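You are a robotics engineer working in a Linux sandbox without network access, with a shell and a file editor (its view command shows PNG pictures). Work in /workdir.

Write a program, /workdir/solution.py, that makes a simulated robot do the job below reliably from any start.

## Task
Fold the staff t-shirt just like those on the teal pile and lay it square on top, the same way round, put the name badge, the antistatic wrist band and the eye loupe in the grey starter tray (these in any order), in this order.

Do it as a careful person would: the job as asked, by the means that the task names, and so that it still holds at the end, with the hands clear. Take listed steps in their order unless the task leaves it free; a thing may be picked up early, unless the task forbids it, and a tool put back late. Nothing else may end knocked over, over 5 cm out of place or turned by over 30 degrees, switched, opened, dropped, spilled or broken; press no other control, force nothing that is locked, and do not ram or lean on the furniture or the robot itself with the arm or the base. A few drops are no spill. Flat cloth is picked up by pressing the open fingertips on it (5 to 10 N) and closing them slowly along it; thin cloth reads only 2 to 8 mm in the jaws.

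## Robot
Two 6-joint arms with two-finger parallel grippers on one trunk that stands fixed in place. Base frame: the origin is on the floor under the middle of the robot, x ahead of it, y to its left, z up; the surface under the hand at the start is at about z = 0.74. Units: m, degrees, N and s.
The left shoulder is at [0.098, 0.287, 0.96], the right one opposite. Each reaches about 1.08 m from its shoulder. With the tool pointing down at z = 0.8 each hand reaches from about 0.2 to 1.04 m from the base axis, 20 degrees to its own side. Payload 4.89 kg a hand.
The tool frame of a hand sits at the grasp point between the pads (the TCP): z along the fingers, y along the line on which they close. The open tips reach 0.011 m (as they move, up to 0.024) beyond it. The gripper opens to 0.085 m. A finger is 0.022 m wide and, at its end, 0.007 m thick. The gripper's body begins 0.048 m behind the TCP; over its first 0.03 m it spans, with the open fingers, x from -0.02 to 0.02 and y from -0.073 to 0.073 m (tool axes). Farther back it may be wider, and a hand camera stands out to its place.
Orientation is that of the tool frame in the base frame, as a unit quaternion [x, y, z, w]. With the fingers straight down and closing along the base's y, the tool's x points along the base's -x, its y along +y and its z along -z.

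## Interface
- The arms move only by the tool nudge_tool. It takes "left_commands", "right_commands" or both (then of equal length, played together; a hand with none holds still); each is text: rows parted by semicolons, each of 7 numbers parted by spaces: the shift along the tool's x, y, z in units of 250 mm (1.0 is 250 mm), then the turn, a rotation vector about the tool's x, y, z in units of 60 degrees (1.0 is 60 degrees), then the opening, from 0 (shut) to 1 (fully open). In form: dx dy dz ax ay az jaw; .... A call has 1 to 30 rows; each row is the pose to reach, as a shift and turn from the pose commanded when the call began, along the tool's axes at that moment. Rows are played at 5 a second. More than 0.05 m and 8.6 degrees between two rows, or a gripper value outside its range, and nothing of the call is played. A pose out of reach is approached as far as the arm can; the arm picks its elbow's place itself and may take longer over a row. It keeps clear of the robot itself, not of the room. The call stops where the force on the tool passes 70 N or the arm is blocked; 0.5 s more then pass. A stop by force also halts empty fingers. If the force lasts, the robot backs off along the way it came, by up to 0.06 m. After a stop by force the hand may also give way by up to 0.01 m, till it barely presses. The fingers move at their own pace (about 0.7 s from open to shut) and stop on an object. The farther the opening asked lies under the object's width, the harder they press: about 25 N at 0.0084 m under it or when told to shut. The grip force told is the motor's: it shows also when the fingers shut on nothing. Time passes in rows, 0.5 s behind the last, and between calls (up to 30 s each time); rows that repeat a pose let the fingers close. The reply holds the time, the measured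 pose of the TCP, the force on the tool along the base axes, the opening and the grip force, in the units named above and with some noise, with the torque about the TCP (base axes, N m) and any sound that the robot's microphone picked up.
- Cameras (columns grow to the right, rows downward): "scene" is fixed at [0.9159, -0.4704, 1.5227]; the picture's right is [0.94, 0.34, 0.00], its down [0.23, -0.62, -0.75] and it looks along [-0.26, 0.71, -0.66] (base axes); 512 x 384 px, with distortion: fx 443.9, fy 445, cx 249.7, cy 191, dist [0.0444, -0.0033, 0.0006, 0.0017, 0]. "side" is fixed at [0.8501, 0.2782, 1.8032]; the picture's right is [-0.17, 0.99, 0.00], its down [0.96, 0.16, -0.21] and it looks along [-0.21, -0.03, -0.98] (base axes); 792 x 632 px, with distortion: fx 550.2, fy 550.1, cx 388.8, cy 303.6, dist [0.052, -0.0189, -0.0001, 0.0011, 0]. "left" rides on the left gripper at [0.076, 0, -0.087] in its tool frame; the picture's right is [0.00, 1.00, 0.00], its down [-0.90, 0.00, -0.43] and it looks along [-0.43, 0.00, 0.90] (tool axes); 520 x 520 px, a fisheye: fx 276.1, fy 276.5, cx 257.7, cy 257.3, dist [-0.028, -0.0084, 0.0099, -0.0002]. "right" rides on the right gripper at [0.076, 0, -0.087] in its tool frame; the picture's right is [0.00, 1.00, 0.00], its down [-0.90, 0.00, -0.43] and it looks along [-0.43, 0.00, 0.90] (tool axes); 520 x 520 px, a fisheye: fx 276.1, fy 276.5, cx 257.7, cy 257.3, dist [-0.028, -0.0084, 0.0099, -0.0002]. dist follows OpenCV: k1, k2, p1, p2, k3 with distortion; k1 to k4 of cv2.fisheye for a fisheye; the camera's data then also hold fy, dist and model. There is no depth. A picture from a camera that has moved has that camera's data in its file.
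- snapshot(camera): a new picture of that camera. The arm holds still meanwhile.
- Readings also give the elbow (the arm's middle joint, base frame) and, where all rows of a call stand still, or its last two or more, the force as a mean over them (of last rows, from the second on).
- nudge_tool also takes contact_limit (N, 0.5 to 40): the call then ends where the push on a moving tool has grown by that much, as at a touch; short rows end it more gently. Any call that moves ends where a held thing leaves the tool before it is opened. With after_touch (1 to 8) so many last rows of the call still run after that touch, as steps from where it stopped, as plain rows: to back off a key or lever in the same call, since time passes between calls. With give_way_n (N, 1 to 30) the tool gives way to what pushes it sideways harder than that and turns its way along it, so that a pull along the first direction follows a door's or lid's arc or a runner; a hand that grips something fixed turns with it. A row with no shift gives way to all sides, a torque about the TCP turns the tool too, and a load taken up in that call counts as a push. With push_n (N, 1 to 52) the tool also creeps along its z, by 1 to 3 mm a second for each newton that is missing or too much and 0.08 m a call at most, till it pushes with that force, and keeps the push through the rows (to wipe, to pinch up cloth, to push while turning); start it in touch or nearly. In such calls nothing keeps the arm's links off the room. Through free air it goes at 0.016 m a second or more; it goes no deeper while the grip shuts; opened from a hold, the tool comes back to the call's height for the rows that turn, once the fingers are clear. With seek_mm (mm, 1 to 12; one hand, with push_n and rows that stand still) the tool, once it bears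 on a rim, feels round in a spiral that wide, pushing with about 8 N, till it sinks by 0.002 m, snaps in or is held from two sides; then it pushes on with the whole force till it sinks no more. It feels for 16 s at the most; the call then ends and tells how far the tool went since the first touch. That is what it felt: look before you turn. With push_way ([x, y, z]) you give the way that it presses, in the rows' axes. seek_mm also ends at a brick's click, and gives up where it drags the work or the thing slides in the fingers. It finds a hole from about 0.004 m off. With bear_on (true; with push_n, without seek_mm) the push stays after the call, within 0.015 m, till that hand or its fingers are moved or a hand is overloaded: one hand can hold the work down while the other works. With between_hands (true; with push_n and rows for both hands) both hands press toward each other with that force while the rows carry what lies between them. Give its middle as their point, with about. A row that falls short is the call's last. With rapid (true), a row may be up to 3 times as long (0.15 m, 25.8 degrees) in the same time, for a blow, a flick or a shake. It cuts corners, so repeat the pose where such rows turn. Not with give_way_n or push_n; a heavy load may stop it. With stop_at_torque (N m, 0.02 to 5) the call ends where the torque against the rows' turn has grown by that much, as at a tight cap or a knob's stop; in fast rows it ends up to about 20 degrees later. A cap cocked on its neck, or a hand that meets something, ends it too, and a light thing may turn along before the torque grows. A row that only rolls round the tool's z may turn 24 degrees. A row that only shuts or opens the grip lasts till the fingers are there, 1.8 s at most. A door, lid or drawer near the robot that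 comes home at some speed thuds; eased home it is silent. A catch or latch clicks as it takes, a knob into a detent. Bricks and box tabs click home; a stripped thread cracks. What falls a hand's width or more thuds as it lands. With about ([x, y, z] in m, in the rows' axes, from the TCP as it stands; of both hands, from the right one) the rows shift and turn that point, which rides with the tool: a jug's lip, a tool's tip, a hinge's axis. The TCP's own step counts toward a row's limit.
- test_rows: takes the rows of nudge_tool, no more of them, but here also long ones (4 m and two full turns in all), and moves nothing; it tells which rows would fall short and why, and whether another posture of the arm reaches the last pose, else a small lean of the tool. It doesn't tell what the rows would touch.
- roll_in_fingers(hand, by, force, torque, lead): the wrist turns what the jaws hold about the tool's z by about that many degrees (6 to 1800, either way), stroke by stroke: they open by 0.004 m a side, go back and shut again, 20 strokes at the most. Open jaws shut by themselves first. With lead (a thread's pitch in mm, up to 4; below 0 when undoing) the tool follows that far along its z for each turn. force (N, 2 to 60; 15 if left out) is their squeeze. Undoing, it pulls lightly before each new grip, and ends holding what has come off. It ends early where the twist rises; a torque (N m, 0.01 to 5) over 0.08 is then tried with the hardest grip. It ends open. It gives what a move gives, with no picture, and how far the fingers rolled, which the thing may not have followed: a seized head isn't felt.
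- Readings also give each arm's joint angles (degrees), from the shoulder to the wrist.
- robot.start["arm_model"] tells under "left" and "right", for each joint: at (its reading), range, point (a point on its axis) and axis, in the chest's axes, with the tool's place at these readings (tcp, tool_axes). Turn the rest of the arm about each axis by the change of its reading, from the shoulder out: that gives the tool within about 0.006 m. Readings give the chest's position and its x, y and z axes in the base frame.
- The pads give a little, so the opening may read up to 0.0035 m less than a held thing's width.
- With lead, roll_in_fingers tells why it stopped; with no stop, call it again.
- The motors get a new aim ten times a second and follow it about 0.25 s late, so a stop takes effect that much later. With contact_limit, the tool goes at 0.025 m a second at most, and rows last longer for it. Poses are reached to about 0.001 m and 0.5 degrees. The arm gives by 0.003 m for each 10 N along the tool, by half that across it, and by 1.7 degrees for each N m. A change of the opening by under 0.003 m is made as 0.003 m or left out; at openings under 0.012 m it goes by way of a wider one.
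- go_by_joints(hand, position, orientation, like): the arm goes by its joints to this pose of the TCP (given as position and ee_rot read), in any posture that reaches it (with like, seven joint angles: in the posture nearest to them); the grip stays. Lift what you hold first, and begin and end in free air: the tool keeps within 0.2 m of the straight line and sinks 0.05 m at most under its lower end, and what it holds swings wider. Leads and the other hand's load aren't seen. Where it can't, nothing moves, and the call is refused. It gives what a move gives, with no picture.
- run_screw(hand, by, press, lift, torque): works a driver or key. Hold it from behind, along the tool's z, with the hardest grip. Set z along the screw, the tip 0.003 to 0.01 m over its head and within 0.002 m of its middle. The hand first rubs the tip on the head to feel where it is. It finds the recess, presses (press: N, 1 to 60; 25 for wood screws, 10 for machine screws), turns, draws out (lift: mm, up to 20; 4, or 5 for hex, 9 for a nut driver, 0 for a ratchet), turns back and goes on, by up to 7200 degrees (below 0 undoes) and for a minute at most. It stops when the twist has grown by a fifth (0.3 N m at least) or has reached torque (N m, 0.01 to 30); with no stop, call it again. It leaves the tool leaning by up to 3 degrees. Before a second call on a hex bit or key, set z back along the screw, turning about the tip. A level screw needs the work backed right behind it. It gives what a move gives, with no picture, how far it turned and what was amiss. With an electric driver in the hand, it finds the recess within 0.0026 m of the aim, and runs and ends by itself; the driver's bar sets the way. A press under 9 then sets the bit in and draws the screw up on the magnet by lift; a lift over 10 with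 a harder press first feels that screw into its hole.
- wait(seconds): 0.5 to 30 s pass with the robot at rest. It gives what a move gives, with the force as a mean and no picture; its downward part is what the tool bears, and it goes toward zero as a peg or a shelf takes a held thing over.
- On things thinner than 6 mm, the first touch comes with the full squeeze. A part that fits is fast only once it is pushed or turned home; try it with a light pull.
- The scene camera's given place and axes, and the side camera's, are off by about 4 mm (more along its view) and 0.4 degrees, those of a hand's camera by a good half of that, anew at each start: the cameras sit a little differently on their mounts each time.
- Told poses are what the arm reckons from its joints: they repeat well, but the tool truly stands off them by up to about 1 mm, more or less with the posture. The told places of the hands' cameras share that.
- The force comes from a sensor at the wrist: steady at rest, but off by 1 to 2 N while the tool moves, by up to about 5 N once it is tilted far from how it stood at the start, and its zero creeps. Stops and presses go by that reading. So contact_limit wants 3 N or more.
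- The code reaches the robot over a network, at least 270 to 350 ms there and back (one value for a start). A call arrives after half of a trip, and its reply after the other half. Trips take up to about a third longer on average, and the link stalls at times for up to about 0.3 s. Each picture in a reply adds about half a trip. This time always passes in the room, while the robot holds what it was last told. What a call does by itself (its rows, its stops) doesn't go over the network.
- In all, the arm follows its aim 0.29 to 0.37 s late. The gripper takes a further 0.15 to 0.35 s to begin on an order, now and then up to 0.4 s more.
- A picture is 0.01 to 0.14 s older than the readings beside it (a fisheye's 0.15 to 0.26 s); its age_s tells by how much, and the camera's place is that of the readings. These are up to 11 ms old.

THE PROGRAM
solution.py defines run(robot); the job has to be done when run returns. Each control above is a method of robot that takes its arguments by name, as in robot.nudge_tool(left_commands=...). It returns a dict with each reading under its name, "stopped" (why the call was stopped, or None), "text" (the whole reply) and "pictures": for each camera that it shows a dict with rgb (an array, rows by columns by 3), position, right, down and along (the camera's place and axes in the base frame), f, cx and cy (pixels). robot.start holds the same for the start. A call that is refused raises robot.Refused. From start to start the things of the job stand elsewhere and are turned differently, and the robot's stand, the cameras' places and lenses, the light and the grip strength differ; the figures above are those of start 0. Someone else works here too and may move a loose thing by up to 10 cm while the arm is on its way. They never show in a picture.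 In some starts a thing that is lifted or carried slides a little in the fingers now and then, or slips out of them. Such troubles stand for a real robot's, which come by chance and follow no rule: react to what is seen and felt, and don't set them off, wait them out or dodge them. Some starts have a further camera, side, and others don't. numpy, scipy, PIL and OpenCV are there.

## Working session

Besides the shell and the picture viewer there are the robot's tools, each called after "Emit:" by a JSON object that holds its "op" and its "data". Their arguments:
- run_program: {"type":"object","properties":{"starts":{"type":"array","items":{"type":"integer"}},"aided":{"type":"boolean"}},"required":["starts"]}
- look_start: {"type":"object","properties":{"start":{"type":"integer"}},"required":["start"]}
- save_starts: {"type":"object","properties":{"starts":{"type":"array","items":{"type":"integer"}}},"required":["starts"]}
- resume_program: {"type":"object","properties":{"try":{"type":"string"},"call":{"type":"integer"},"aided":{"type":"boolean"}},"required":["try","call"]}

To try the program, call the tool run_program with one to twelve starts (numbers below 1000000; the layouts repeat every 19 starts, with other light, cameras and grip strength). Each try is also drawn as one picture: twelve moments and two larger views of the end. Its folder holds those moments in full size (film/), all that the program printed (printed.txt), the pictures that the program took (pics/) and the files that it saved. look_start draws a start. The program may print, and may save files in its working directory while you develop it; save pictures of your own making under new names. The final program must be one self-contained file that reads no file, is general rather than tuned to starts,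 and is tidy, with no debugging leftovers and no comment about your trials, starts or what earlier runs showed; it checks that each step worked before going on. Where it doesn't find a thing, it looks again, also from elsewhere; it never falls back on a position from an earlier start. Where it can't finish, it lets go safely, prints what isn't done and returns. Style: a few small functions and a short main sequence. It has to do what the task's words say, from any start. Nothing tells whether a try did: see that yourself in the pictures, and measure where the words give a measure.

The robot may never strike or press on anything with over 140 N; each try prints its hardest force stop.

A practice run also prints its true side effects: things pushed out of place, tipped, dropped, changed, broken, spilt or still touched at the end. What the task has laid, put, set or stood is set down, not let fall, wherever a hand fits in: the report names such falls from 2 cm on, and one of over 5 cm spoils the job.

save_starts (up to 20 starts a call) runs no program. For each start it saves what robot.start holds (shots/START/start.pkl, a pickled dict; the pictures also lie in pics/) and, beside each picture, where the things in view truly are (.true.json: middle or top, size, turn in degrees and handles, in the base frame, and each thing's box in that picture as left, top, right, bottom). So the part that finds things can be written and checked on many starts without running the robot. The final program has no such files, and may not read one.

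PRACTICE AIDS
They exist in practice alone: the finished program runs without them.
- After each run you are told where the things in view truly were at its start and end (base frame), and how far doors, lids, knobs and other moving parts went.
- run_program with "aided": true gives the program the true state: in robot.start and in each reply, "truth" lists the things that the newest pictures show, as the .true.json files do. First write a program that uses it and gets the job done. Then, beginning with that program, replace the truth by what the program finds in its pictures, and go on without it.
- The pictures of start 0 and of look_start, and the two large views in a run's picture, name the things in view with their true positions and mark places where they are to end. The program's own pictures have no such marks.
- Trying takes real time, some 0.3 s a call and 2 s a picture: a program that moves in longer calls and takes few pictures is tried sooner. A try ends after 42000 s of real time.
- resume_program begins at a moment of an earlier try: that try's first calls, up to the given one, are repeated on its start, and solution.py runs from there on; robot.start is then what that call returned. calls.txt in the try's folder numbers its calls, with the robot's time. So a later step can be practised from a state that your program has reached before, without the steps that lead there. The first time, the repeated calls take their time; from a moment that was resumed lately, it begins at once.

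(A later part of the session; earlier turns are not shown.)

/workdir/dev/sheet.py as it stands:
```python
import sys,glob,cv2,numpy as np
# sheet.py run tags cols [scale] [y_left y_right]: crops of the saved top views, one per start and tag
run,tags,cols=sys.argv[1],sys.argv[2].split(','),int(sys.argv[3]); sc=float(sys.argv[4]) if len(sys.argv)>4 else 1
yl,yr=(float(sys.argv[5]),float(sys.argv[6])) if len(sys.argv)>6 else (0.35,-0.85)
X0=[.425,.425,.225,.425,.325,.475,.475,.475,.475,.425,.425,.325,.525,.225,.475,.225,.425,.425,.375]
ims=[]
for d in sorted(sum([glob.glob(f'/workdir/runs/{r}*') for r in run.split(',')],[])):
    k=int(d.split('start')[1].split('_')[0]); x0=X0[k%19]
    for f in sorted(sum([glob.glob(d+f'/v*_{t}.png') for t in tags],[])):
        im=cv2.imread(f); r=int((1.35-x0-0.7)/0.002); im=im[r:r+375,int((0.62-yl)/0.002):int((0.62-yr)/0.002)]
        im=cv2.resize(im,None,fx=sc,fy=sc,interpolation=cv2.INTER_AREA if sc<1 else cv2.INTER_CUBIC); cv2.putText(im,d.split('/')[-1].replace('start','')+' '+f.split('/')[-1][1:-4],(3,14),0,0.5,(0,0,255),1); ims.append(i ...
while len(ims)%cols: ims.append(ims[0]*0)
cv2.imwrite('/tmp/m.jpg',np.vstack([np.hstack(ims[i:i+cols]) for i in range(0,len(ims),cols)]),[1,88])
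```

Emit:
{"op": "run_program", "data": {"starts": [230,240,252,262,266,269], "aided": true}}

```text
start 230: the program ran to its end; ended at 244 s after 69 calls; force stops 0; side effects: staff pile was pushed out of place; staff tee is still touched; picture: runs/014_start230/film.png
truly, at the start (base frame, m): teal staff t-shirt middle [0.467, -0.084, 0.784], its own corners (two of the hem, then the upper outer ends) [[0.373, -0.091, 0.745], [0.478, -0.066, 0.742], [0.384, -0.211, 0.752], [0.4, -0.023, 0.741]], the middle of its top edge [0.577, -0.119, 0.744], 12% lying open; name badge middle [0.297, 0.359, 0.748], turned 175.0 degrees; grey starter tray inside top [0.562, 0.31, 0.744], turned -94.0 degrees; antistatic wrist band middle [0.375, 0.289, 0.749], turned 55.0 degrees; eye loupe middle [0.421, 0.435, 0.757], turned -71.0 degrees; grey starter tray middle [0.562, 0.31, 0.755], turned -94.0 degrees
truly, at the end (base frame, m): teal staff t-shirt middle [0.429, -0.181, 0.766], its own corners (two of the hem, then the upper outer ends) [[0.599, -0.171, 0.744], [0.596, -0.115, 0.745], [0.42, -0.036, 0.741], [0.46, -0.174, 0.769]], the middle of its top edge [0.584, -0.232, 0.758], 18% lying open; name badge middle [0.297, 0.359, 0.748], turned 175.0 degrees; grey starter tray inside top [0.562, 0.31, 0.744], turned -94.0 degrees; antistatic wrist band middle [0.375, 0.289, 0.749], turned 55.0 degrees; eye loupe middle [0.421, 0.435, 0.757], turned -71.0 degrees; grey starter tray middle [0.562, 0.31, 0.755], turned -94.0 degrees; folded teal t-shirt middle [0.448, -0.449, 0.769], turned -88.0 degrees; folded teal t-shirt middle [0.453, -0.449, 0.749], turned -90.0 degrees
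bench 0.246 0.193 [0.454, -0.595] [0.284, 0.356] 0.033 lack 0.069
slid [-0.003, 0.008] 180.0 [0.28, 0.354]
pinch 4.5
pinch 4.5
diagonal 0.004 868 [0.192, 0.656]
pinch 4.5
flat 0.005 91.0 crease [-0.165, -0.14] [-0.128, -0.109] 0
pinch 7.3 4.5
hem [[-0.082, 0.676], [0.17, 0.671]]
crease -0.162 top 0.013 length 0.327
pinch 7.3 7.3
parked [-0.135, -0.111] [0.129, 0.136] [0.187, 0.154] box [-0.13, -0.153] [0.144, 0.183] print [-0.028, 0.034]
crease 0.137 top -0.147 length 0.308
pinch 8.1 7.3
solution.py:679: RuntimeWarning: Mean of empty slice.
  log(tag, *[edge(frame, points, 0, s, (-0.11, 0.15)) for s in (-1, 1)], edge(frame, points, 1, 1, (-0.09, 0.11)), 'box', frame.local(points).min(0), frame.local(points).max(0), 'print', frame.local(np.vstack(view.lettering(cloth))).mean(0))  # DBG
  ret = um.true_divide(
parked [-0.162, -0.114] [0.038, 0.094] [0.202, 0.102] box [-0.16, -0.159] [0.098, 0.181] print [nan, nan]
slid [-0.005, -0.003] 182.793 [0.282, 0.354]
crease 0.087 top -0.155 length 0.312
pinch 0.0 0.0
again 0.0
again 0.0
TROUBLE the left hand holds no cloth

start 240: the program ran to its end; ended at 266 s after 67 calls; force stops 0; side effects: staff pile was pushed out of place; staff tee is still touched; picture: runs/014_start240/film.png
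truly, at the start (base frame, m): teal staff t-shirt middle [0.755, -0.072, 0.784], its own corners (two of the hem, then the upper outer ends) [[0.66, -0.081, 0.744], [0.765, -0.052, 0.742], [0.676, -0.201, 0.752], [0.685, -0.012, 0.741]], the middle of its top edge [0.866, -0.103, 0.744], 12% lying open; name badge middle [0.598, 0.396, 0.748], turned 164.0 degrees; grey starter tray inside top [0.87, 0.359, 0.744], turned -91.0 degrees; antistatic wrist band middle [0.682, 0.286, 0.749], turned 95.0 degrees; eye loupe middle [0.686, 0.393, 0.757], turned 89.0 degrees
truly, at the end (base frame, m): teal staff t-shirt middle [0.706, -0.43, 0.955], its own corners (two of the hem, then the upper outer ends) [[0.579, -0.397, 0.901], [0.645, -0.358, 0.786], [0.831, -0.272, 0.783], [0.837, -0.433, 1.002]], the middle of its top edge [0.927, -0.482, 1.003], 16% lying open; name badge middle [0.598, 0.396, 0.748], turned 164.0 degrees; grey starter tray inside top [0.87, 0.359, 0.744], turned -91.0 degrees; antistatic wrist band middle [0.682, 0.286, 0.749], turned 95.0 degrees; eye loupe middle [0.686, 0.393, 0.757], turned 89.0 degrees; folded teal t-shirt middle [0.752, -0.341, 0.769], turned -87.0 degrees; folded teal t-shirt middle [0.757, -0.345, 0.749], turned -90.0 degrees
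bench 0.522 0.225 [0.745, -0.632] [0.284, 0.354] 0.039 lack -0.0
pinch 3.3
pinch 6.3
diagonal 0.004 751 [0.211, 0.634]
pinch 5.2
flat 0.004 92.667 crease [-0.161, -0.139] [-0.12, -0.11] 0
pinch 5.2 4.4
hem [[-0.083, 0.668], [0.11, 0.674]]
crease -0.159 top 0.027 length 0.419
pinch 5.9 7.0
parked [-0.131, -0.118] [0.144, 0.144] [0.236, 0.222] box [-0.128, -0.195] [0.15, 0.243] print [-0.02, -0.019]
crease 0.143 top -0.187 length 0.407
pinch 5.2 7.0
parked [-0.109, -0.118] [0.153, 0.161] [0.239, 0.202] box [-0.12, -0.221] [0.162, 0.233] print [0.003, -0.041]
slid [-0.002, 0.005] 181.762 [0.285, 0.355]
crease 0.158 top -0.211 length 0.412
pinch 7.8 8.1
TROUBLE row 1 steps farther than a row can; nothing moved

start 252: the program ran to its end; ended at 273 s after 68 calls; force stops 0; side effects: staff pile was pushed out of place; staff tee is still touched; picture: runs/014_start252/film.png
truly, at the start (base frame, m): teal staff t-shirt middle [0.759, -0.101, 0.784], its own corners (two of the hem, then the upper outer ends) [[0.665, -0.112, 0.744], [0.769, -0.081, 0.742], [0.683, -0.232, 0.752], [0.688, -0.043, 0.741]], the middle of its top edge [0.871, -0.13, 0.744], 12% lying open; name badge middle [0.566, 0.398, 0.748], turned 125.0 degrees; grey starter tray inside top [0.788, 0.408, 0.744], turned -99.0 degrees; antistatic wrist band middle [0.612, 0.289, 0.749], turned 149.0 degrees; eye loupe middle [0.638, 0.405, 0.757], turned -84.0 degrees
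truly, at the end (base frame, m): teal staff t-shirt middle [0.677, -0.315, 1.112], its own corners (two of the hem, then the upper outer ends) [[0.822, -0.271, 1.217], [0.842, -0.317, 0.915], [0.675, -0.339, 0.792], [0.683, -0.319, 1.132]], the middle of its top edge [0.82, -0.326, 1.121], 8% lying open; name badge middle [0.566, 0.398, 0.748], turned 125.0 degrees; grey starter tray inside top [0.788, 0.408, 0.744], turned -99.0 degrees; antistatic wrist band middle [0.612, 0.289, 0.749], turned 149.0 degrees; eye loupe middle [0.638, 0.405, 0.757], turned -84.0 degrees
bench 0.476 0.225 [0.7, -0.637] [0.286, 0.356] 0.03 lack -0.004
pinch 6.4
pinch 6.4
diagonal 0.004 840 [0.21, 0.648]
pinch 5.6
flat 0.004 89.0 crease [-0.155, -0.148] [-0.137, -0.126] 0
pinch 7.2 6.4
hem [[-0.099, 0.684], [0.14, 0.664]]
crease -0.154 top 0.018 length 0.324
pinch 7.2 2.4
again 6.4
parked [-0.12, -0.099] [0.137, 0.144] [0.208, 0.172] box [-0.119, -0.146] [0.153, 0.202] print [-0.031, 0.035]
crease 0.143 top -0.14 length 0.314
pinch 7.6 3.6
again 8.0
parked [-0.131, -0.103] [0.138, 0.161] [0.17, 0.148] box [-0.127, -0.158] [0.159, 0.168] print [-0.03, 0.014]
slid [-0.007, -0.004] 182.291 [0.285, 0.356]
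crease 0.152 top -0.152 length 0.303
pinch 7.2 7.2
TROUBLE [ 0.58 -0.55  1.04] is out of reach for the left hand

start 262: the program ran to its end; ended at 177 s after 48 calls; force stops 0; side effects: staff pile was pushed out of place; staff tee is still touched; picture: runs/014_start262/film.png
truly, at the start (base frame, m): teal staff t-shirt middle [0.466, -0.092, 0.784], its own corners (two of the hem, then the upper outer ends) [[0.372, -0.086, 0.744], [0.48, -0.075, 0.742], [0.367, -0.208, 0.752], [0.407, -0.023, 0.741]], the middle of its top edge [0.571, -0.141, 0.744], 12% lying open; name badge middle [0.306, 0.328, 0.748], turned -43.0 degrees; grey starter tray inside top [0.552, 0.24, 0.744], turned -93.0 degrees; antistatic wrist band middle [0.401, 0.277, 0.749], turned -93.0 degrees; eye loupe middle [0.406, 0.361, 0.757], turned -103.0 degrees; grey starter tray middle [0.552, 0.24, 0.755], turned -93.0 degrees
truly, at the end (base frame, m): teal staff t-shirt middle [0.452, -0.094, 1.063], its own corners (two of the hem, then the upper outer ends) [[0.576, -0.055, 1.089], [0.569, -0.136, 0.838], [0.465, -0.111, 0.756], [0.476, -0.102, 1.103]], the middle of its top edge [0.588, -0.129, 1.103], 9% lying open; name badge middle [0.306, 0.328, 0.748], turned -43.0 degrees; grey starter tray inside top [0.552, 0.24, 0.744], turned -93.0 degrees; antistatic wrist band middle [0.401, 0.277, 0.749], turned -93.0 degrees; eye loupe middle [0.406, 0.361, 0.757], turned -103.0 degrees
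bench 0.248 0.121 [0.446, -0.604] [0.284, 0.352] 0.042 lack 0.132
slid [-0.0, 0.008] 180.434 [0.278, 0.352]
pinch 6.4
pinch 4.8
diagonal 0.004 882 [0.217, 0.646]
pinch 4.8
flat 0.005 92.333 crease [-0.169, -0.138] [-0.126, -0.118] 0
pinch 7.0 3.2
hem [[-0.091, 0.674], [0.17, 0.673]]
crease -0.167 top 0.035 length 0.292
pinch 7.0 3.2
again 6.4
TROUBLE row 1 steps farther than a row can; nothing moved

start 266: the program ran to its end; ended at 264 s after 69 calls; force stops 0; side effects: staff pile was pushed out of place; staff tee is still touched; picture: runs/014_start266/film.png
truly, at the start (base frame, m): teal staff t-shirt middle [0.64, -0.113, 0.784], its own corners (two of the hem, then the upper outer ends) [[0.545, -0.114, 0.744], [0.652, -0.095, 0.742], [0.55, -0.235, 0.752], [0.575, -0.048, 0.741]], the middle of its top edge [0.748, -0.153, 0.744], 12% lying open; name badge middle [0.488, 0.315, 0.748], turned 110.0 degrees; grey starter tray inside top [0.738, 0.256, 0.744], turned -106.0 degrees; antistatic wrist band middle [0.578, 0.315, 0.749], turned -102.0 degrees; eye loupe middle [0.587, 0.391, 0.757], turned -166.0 degrees; grey starter tray middle [0.738, 0.256, 0.755], turned -106.0 degrees
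truly, at the end (base frame, m): teal staff t-shirt middle [0.639, -0.341, 1.109], its own corners (two of the hem, then the upper outer ends) [[0.773, -0.317, 1.182], [0.757, -0.338, 0.878], [0.688, -0.328, 0.815], [0.67, -0.346, 1.139]], the middle of its top edge [0.786, -0.351, 1.176], 8% lying open; name badge middle [0.488, 0.315, 0.748], turned 110.0 degrees; grey starter tray inside top [0.738, 0.256, 0.744], turned -106.0 degrees; antistatic wrist band middle [0.578, 0.315, 0.749], turned -102.0 degrees; eye loupe middle [0.587, 0.391, 0.757], turned -166.0 degrees
bench 0.432 0.125 [0.653, -0.637] [0.286, 0.358] 0.032 lack 0.096
slid [-0.001, 0.006] 180.0 [0.282, 0.356]
pinch 6.7
pinch 4.8
diagonal 0.005 794 [0.222, 0.65]
pinch 4.8
flat 0.004 92.0 crease [-0.167, -0.138] [-0.122, -0.128] 0
pinch 6.4 5.8
hem [[-0.101, 0.67], [0.17, 0.673]]
crease -0.164 top 0.019 length 0.315
pinch 7.7 0.6
again 7.7
parked [-0.096, -0.08] [0.143, 0.133] [0.17, 0.17] box [-0.097, -0.158] [0.177, 0.176] print [-0.012, 0.012]
crease 0.15 top -0.152 length 0.312
pinch 7.7 9.3
parked [-0.104, -0.084] [0.147, 0.119] [0.154, 0.154] box [-0.101, -0.156] [0.169, 0.156] print [-0.02, 0.007]
slid [-0.009, -0.01] 182.663 [0.282, 0.355]
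crease 0.135 top -0.152 length 0.306
pinch 8.0 7.7
TROUBLE [ 0.52 -0.58  1.04] is out of reach for the left hand

start 269: the program ran to its end; ended at 194 s after 52 calls; force stops 0; side effects: staff tee is still touched; picture: runs/014_start269/film.png
truly, at the start (base frame, m): teal staff t-shirt middle [0.625, -0.138, 0.784], its own corners (two of the hem, then the upper outer ends) [[0.531, -0.125, 0.744], [0.64, -0.122, 0.742], [0.518, -0.245, 0.752], [0.572, -0.064, 0.741]], the middle of its top edge [0.726, -0.195, 0.744], 12% lying open; name badge middle [0.495, 0.344, 0.748], turned 163.0 degrees; grey starter tray inside top [0.726, 0.388, 0.744], turned -95.0 degrees; antistatic wrist band middle [0.585, 0.312, 0.749], turned -86.0 degrees; eye loupe middle [0.575, 0.43, 0.757], turned -67.0 degrees
truly, at the end (base frame, m): teal staff t-shirt middle [0.628, -0.059, 0.755], its own corners (two of the hem, then the upper outer ends) [[0.774, -0.022, 0.741], [0.708, -0.041, 0.754], [0.665, 0.085, 0.746], [0.626, -0.142, 0.758]], the middle of its top edge [0.788, -0.137, 0.747], 23% lying open; name badge middle [0.495, 0.344, 0.748], turned 163.0 degrees; grey starter tray inside top [0.726, 0.388, 0.744], turned -95.0 degrees; antistatic wrist band middle [0.585, 0.312, 0.749], turned -86.0 degrees; eye loupe middle [0.575, 0.43, 0.757], turned -67.0 degrees; grey starter tray middle [0.726, 0.388, 0.755], turned -95.0 degrees
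bench 0.424 0.225 [0.646, -0.636] [0.284, 0.356] 0.033 lack -0.004
pinch 4.1
pinch 6.0
diagonal 0.003 854 [0.216, 0.623]
pinch 5.6
flat 0.004 89.333 crease [-0.156, -0.141] [-0.138, -0.127] 0
pinch 6.4 3.6
hem [[-0.1, 0.669], [0.16, 0.672]]
crease -0.158 top 0.009 length 0.338
pinch 8.4 7.6
parked [-0.101, -0.088] [0.162, 0.142] [0.175, 0.17] box [-0.1, -0.156] [0.2, 0.178] print [-0.027, 0.007]
crease 0.168 top -0.148 length 0.315
pinch 0.0 5.6
again 0.0
TROUBLE the left hand holds no cloth
```

```bash
cd /workdir; python3 dev/sheet.py 014 flat,double 4 0.95 0.3 -0.6
```

```text
(no output)
```

View /tmp/m.jpg

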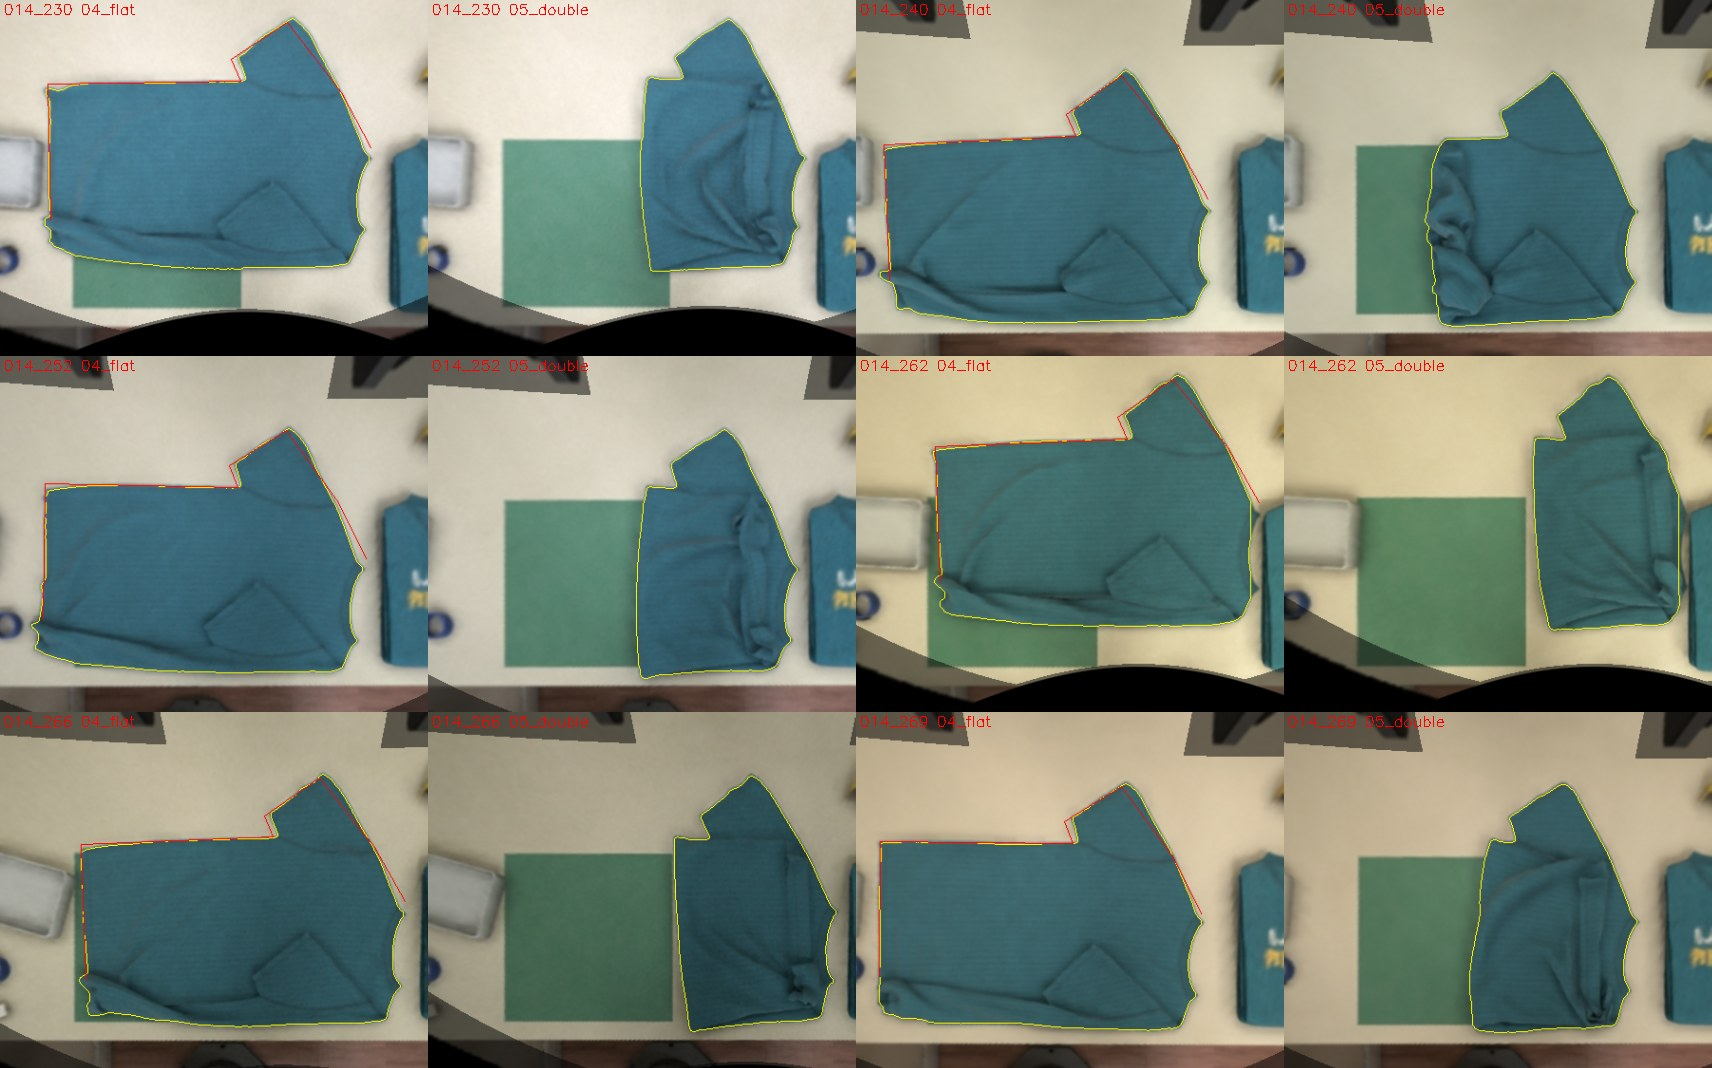

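```bash
cd /workdir; ls; ls src dev runs | head -120; wc -l src/*.py
```

```text
dev
pics
runs
shots
solution.py
src
start0
dev:
base0.py
base1.py
build.py
cam.py
kin.py
m1.py
m2.py
mock.py
montage.py
pics.py
sheet.py
t1.py
t2.py
t3.py
t4.py
t5.py
t6.py

runs:
002_start1
003_start0
004_start0
005_start0
005_start2
005_start4
006_start0
006_start12
006_start15
006_start18
006_start2
006_start3
006_start5
006_start8
007_start0
007_start12
007_start15
007_start18
007_start2
007_start5
008_start0
008_start11
008_start21
008_start22
008_start31
008_start47
008_start5
008_start50
008_start56
008_start57
008_start62
008_start72
009_start0
009_start12
009_start21
009_start22
009_start24
009_start4
010_start22
011_start22
012_start190
012_start192
012_start195
012_start199
012_start203
012_start208
013_start0
013_start191
013_start193
013_start196
013_start197
013_start198
013_start200
013_start201
013_start205
013_start206
013_start207
013_start62
014_start230
014_start240
014_start252
014_start262
014_start266
014_start269

src:
a_head.py
b_arm.py
c_see.py
d_shirt.py
dbg.py
e_things.py
x1.py
x2.py
x3.py
x4.py
x5.py
x6.py
   43 src/a_head.py
  172 src/b_arm.py
  186 src/c_see.py
  281 src/d_shirt.py
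   36 src/dbg.py
  151 src/e_things.py
   83 src/x1.py
  174 src/x2.py
  193 src/x3.py
   11 src/x4.py
   11 src/x5.py
   25 src/x6.py
 1366 total
```

```bash
cd /workdir; cat src/a_head.py src/dbg.py src/b_arm.py
```

```text
"""Fold the staff t-shirt onto its pile, then put the three small things in the starter tray."""
from typing import NamedTuple

import cv2
import numpy as np
from scipy import ndimage, stats
from scipy.spatial.transform import Rotation, Slerp
import time, pickle  # DBG

TABLE = 0.74          # height of the bench top
CELL = 0.002          # pixel size of the top views
SIDE = {'left': 1, 'right': -1}
TIP = 0.024           # how far the shut fingertips reach beyond the TCP

# Half of the flat shirt's outline: (distance from its middle line, distance below the collar's tips).
NECK, COLLAR, SHOULDER = (0.077, 0.0), (0.090, 0.015), (0.207, 0.075)
CUFF_TOP, CUFF_LOW, ARMPIT, HEM = (0.357, 0.186), (0.281, 0.305), (0.235, 0.287), (0.235, 0.692)


class Trouble(Exception):
    """A step did not have the result that it should have."""


def unit(v):
    return np.asarray(v, float) / (np.linalg.norm(v) + 1e-12)


def heading(v):
    return np.degrees(np.arctan2(v[1], v[0]))


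def ray(degrees):
    return np.array([np.cos(np.radians(degrees)), np.sin(np.radians(degrees))])


def wrap(degrees, period=360):
    return (degrees + period / 2) % period - period / 2


def above(xy, height):
    return np.array([xy[0], xy[1], TABLE + height])


# DBG-BEGIN
QUIET = False
T0 = time.time()
COUNT = [0]
CALLS = [0]
def log(*a):
    if not QUIET:
        print(*[np.round(x, 3).tolist() if isinstance(x, (np.ndarray, float, np.floating)) else x for x in a], flush=True)
def note(*a):
    if not QUIET:
        open('trace.txt', 'a').write('# ' + ' '.join(str(np.round(np.asarray(x, float), 3).tolist() if isinstance(x, (np.ndarray, float, np.floating)) else x) for x in a) + '\n')
def trace(arms, options):
    s = arms.state
    line = '   t=%.1f/%.0f ' % (s['time_s'], time.time() - T0) + ' '.join('%s%s f%s w%.1f' % (h[0], np.round(s[h + '_position'], 3).tolist(), s[h + '_ft_force'], s[h + '_grip_width'] * 1000) for h in SIDE) + ' %s %s' % (options or '', (s['stopped'] or '')[:120])
    for t in s.get('truth') or []:
        if 'neck' in t:
            line += '\n        own %s neck %s open %s top %s' % (t['own_corners'], t['neck'], t['lies_open'], t['top_z'])
    if not QUIET:
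        open('trace.txt', 'a').write(line + '\n')
def show(tag, view, mask=None, lines=(), points=()):
    im = np.clip(view.rgb - 2, 0, 255).astype(np.uint8)[..., ::-1].copy()
    im[~view.seen] //= 2
    if mask is not None:
        im[mask & ~ndimage.binary_erosion(mask)] = (0, 255, 255)
    px = lambda xy: np.rint(np.moveaxis(view.index(xy), 0, -1)[..., ::-1]).astype(np.int32)
    for line in lines:
        cv2.polylines(im, [px(np.array(line))], False, (0, 0, 255), 1)
    for p in points:
        cv2.circle(im, tuple(int(v) for v in px(np.array(p[:2]))), 3, (255, 0, 255), -1)
    COUNT[0] += 1
    cv2.imwrite('v%02d_%s.png' % (COUNT[0], tag), im[::-1, ::-1])
OUTLINE = [(0, 0.02), NECK, COLLAR, SHOULDER, CUFF_TOP, CUFF_LOW, ARMPIT, HEM]
OUTLINE = OUTLINE + [(-u, v) for u, v in OUTLINE[::-1]]
# DBG-END


# ---------------------------------------------------------------- arms

def tool(yaw=0.0, tilt=0.0, toward=0.0):
    """Fingers down, turned by yaw (0: closing along y), then tipped by tilt toward a heading."""
    axis = np.append(ray(toward - 90), 0)
    return Rotation.from_rotvec(axis * tilt, degrees=True) * Rotation.from_euler('z', yaw, degrees=True) \
        * Rotation.from_quat([0, 1, 0, 0])


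def bearing(hand, p):
    return heading([p[0] - 0.06, p[1] - 0.42 * SIDE[hand]])


def wrist(p, rot):
    return p - rot.apply([0, 0, 0.242 + TIP])


def fits(hand, p, rot):
    """Whether the arm reaches this pose and keeps within the robot's own width on the wall's side."""
    root = np.array([0.06, 0.42 * SIDE[hand], 0.96])
    z, joint = rot.apply([0, 0, 1]), wrist(p, rot) - root
    swing = heading(joint) + SIDE[hand] * np.degrees(np.arcsin(min(1, 0.134 / np.hypot(*joint[:2]))))
    ahead, across = np.append(ray(swing), 0), np.append(ray(swing + 90), 0)
    link = unit(np.cross(z, across))
    out, up = (joint - 0.1 * link) @ ahead, (joint - 0.1 * link)[2]
    span = np.hypot(out, up)
    if not 0.2 < span < 0.802:
        return False
    elbow = 0.425 * np.cos(np.arctan2(up, out) + np.arccos((span ** 2 + 0.027) / (0.85 * span)))
    roll = np.degrees(np.arctan2(rot.apply([1, 0, 0]) @ np.cross(link, z), -rot.apply([1, 0, 0]) @ link))
    return abs(roll) < 165 and root[1] + max(out * ahead[1], elbow * ahead[1]) < 0.485


def reaching(hand, p, yaw, wish=0):
    """The tool orientation with this yaw, leaning outward as nearly as wished, in which the hand gets to p, if any."""
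    for tilt in sorted(range(-30, 91, 3), key=lambda tilt: abs(tilt - wish)):
        if fits(hand, p, tool(yaw, tilt, bearing(hand, p))):
            return tool(yaw, tilt, bearing(hand, p))
    return None


def pinching(hand, p, closing, yaw_near, wrists):
    """The (yaw, orientation) with both fingertips level that gets to p and closes most nearly along a heading."""
    first = yaw_near + wrap(closing - 90 - yaw_near, 180)
    choices = [(abs(change) + 1.5 * abs(tilt) + abs(flip) / 6, first + change + flip, tilt)
               for change in range(-90, 91, 10) for flip in (-180, 0, 180)
               for tilt in range(-60, 34, 3)]    # the camera is on top for a negative tilt
    for _, yaw, tilt in sorted(choices):
        rot = tool(yaw, tilt, yaw)
        if abs(yaw - bearing(hand, p)) < 180 and fits(hand, p, rot) \
                and all(np.linalg.norm(wrist(p, rot) - other) > 0.21 for other in wrists):
            return yaw, rot
    raise Trouble('the cloth is out of reach')


class Arms:
    """The robot's two hands, moved along straight legs; a hand's place is that of its shut fingertips."""

    def __init__(self, robot):
        self.robot, self.state = robot, robot.start
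        self.jaw = {hand: min(1.0, self.width(hand) / 0.085) for hand in SIDE}
        self.jaw = {hand: 0.0 if self.state[hand + '_grasp_force'] > 3 else self.jaw[hand] for hand in SIDE}  # DBG
        self.yaw = {hand: 0.0 for hand in SIDE}

    def place(self, hand):
        return self.state[hand + '_position'] + self.rot(hand).apply([0, 0, TIP])

    def rot(self, hand):
        return Rotation.from_quat(self.state[hand + '_ee_rot'])

    def width(self, hand):
        return self.state[hand + '_grip_width']

    def picture(self, camera):
        return self.robot.snapshot(camera=camera)['pictures'][camera]

    def play(self, paths, **options):
        """Play lists of (position, orientation, opening), one per hand; returns why it stopped, if it did."""
        for first in range(0, len(next(iter(paths.values()))), 30):
            commands = {}
            for hand, path in paths.items():
                back, tcp = self.rot(hand).inv(), self.state[hand + '_position']
                rows = [[*back.apply(p - rot.apply([0, 0, TIP]) - tcp) / 0.25,
                         *(back * rot).as_rotvec(degrees=True) / 60, jaw] for p, rot, jaw in path[first:first + 30]]
                commands[hand + '_commands'] = '; '.join(' '.join('%.5f' % v for v in row) for row in rows)
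                self.jaw[hand] = rows[-1][-1]
            try:
                self.state = self.robot.nudge_tool(**commands, **options)
            except self.robot.Refused as refusal:
                raise Trouble(refusal) from None
            trace(self, options)  # DBG
            if self.state['stopped']:
                return self.state['stopped']
        return None

    def go(self, *legs, **options):
        """Each leg gives per hand a dict of at, yaw, tilt or rot, and jaw; and perhaps its step or rows."""
        hands = [hand for hand in SIDE if any(hand in leg for leg in legs)]
        paths = {hand: [(self.place(hand), self.rot(hand), self.jaw[hand])] for hand in hands}
        for leg in legs:
            goals, rows = {}, leg.get('rows', 1)
            for hand in hands:
                aim, (p, rot, jaw) = leg.get(hand, {}), paths[hand][-1]
                self.yaw[hand] = aim.get('yaw', self.yaw[hand])
                at = np.array(aim.get('at', p), float)
                turned = aim.get('rot', rot)
                if 'at' in aim and 'rot' not in aim:
                    turned = reaching(hand, at, self.yaw[hand], aim.get('tilt', 0))
                if turned is None:
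                    raise Trouble(f'{at.round(2)} is out of reach for the {hand} hand')
                goals[hand] = at, turned, aim.get('jaw', jaw)
                rows = max(rows, np.linalg.norm(at - p) / leg.get('step', 0.044),
                           np.degrees((rot.inv() * turned).magnitude()) / 8)
            for hand, (at, turned, jaw) in goals.items():
                p, rot, _ = paths[hand][-1]
                between = Slerp([0, 1], Rotation.concatenate([rot, turned]))
                paths[hand] += [(p + (at - p) * t, between(t), jaw)
                                for t in np.linspace(0, 1, int(np.ceil(rows)) + 1)[1:]]
        stopped = self.play({hand: path[1:] for hand, path in paths.items()}, **options)
        if stopped and 'contact_limit' not in options:
            raise Trouble(stopped)
        return stopped

    def press(self, hands, opening):
        """Bear straight down on the cloth while the jaws close along it."""
        ways = [self.rot(hand).inv().apply([0, 0, -1]) for hand in hands]
        if ways[0] @ ways[-1] < 0.97:
            for hand in hands:
                self.press([hand], opening)
            return
        self.play({hand: [(self.place(hand), self.rot(hand), opening * share) for share in (1, 1, 2 / 3, 1 / 3, 0, 0)]
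                   for hand in hands}, push_n=7, push_way=unit(sum(ways)).round(4).tolist())

    def pinch(self, opening=0.5, least=0.0015, **spots):
        """Pinch up cloth; a spot is a place on its surface and a heading, into the cloth, along which to close."""
        over, near, wrists = {}, {}, []
        for hand, (p, closing) in spots.items():
            yaw, rot = pinching(hand, p, closing, self.yaw[hand], wrists)
            wrists.append(wrist(p, rot))
            over[hand] = dict(at=p + [0, 0, 0.07], yaw=yaw, rot=rot, jaw=opening)
            near[hand] = dict(at=p + [0, 0, 0.002], rot=rot)
        self.go(over, {**near, 'step': 0.02})
        self.press(list(spots), opening)
        log('pinch', *[round(self.width(hand) * 1000, 1) for hand in spots])  # DBG
        for hand, (p, closing) in spots.items():
            if self.width(hand) < least:
                deeper = p + [*0.008 * ray(closing), 0.002]
                self.go({hand: dict(at=p + [0, 0, 0.01], rot=self.rot(hand), jaw=opening + 0.15), 'rows': 3},
                        {hand: dict(at=deeper, rot=self.rot(hand)), 'rows': 2})
                self.press([hand], opening + 0.15)
                log('again', round(self.width(hand) * 1000, 1))  # DBG
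        self.check(*spots)

    def holds(self, hand):
        return self.jaw[hand] == 0 and self.width(hand) > 0.0006

    def check(self, *hands):
        for hand in hands:
            if not self.holds(hand):
                raise Trouble(f'the {hand} hand holds no cloth')

    def let_go(self, *hands, opening=0.4):
        """Open the jaws and draw them straight up."""
        self.go({**{hand: dict(jaw=opening) for hand in hands}, 'rows': 3},
                {hand: dict(at=self.place(hand) + [0, 0, 0.1], rot=self.rot(hand)) for hand in hands})

    def look(self, hand, xy, height, tilt=0):
        """Take a hand over a place, and a picture from there."""
        self.go({hand: dict(at=above(xy, height), yaw=0, tilt=tilt, jaw=1), 'rows': 3}, {'rows': 2})
        return self.picture(hand)
```

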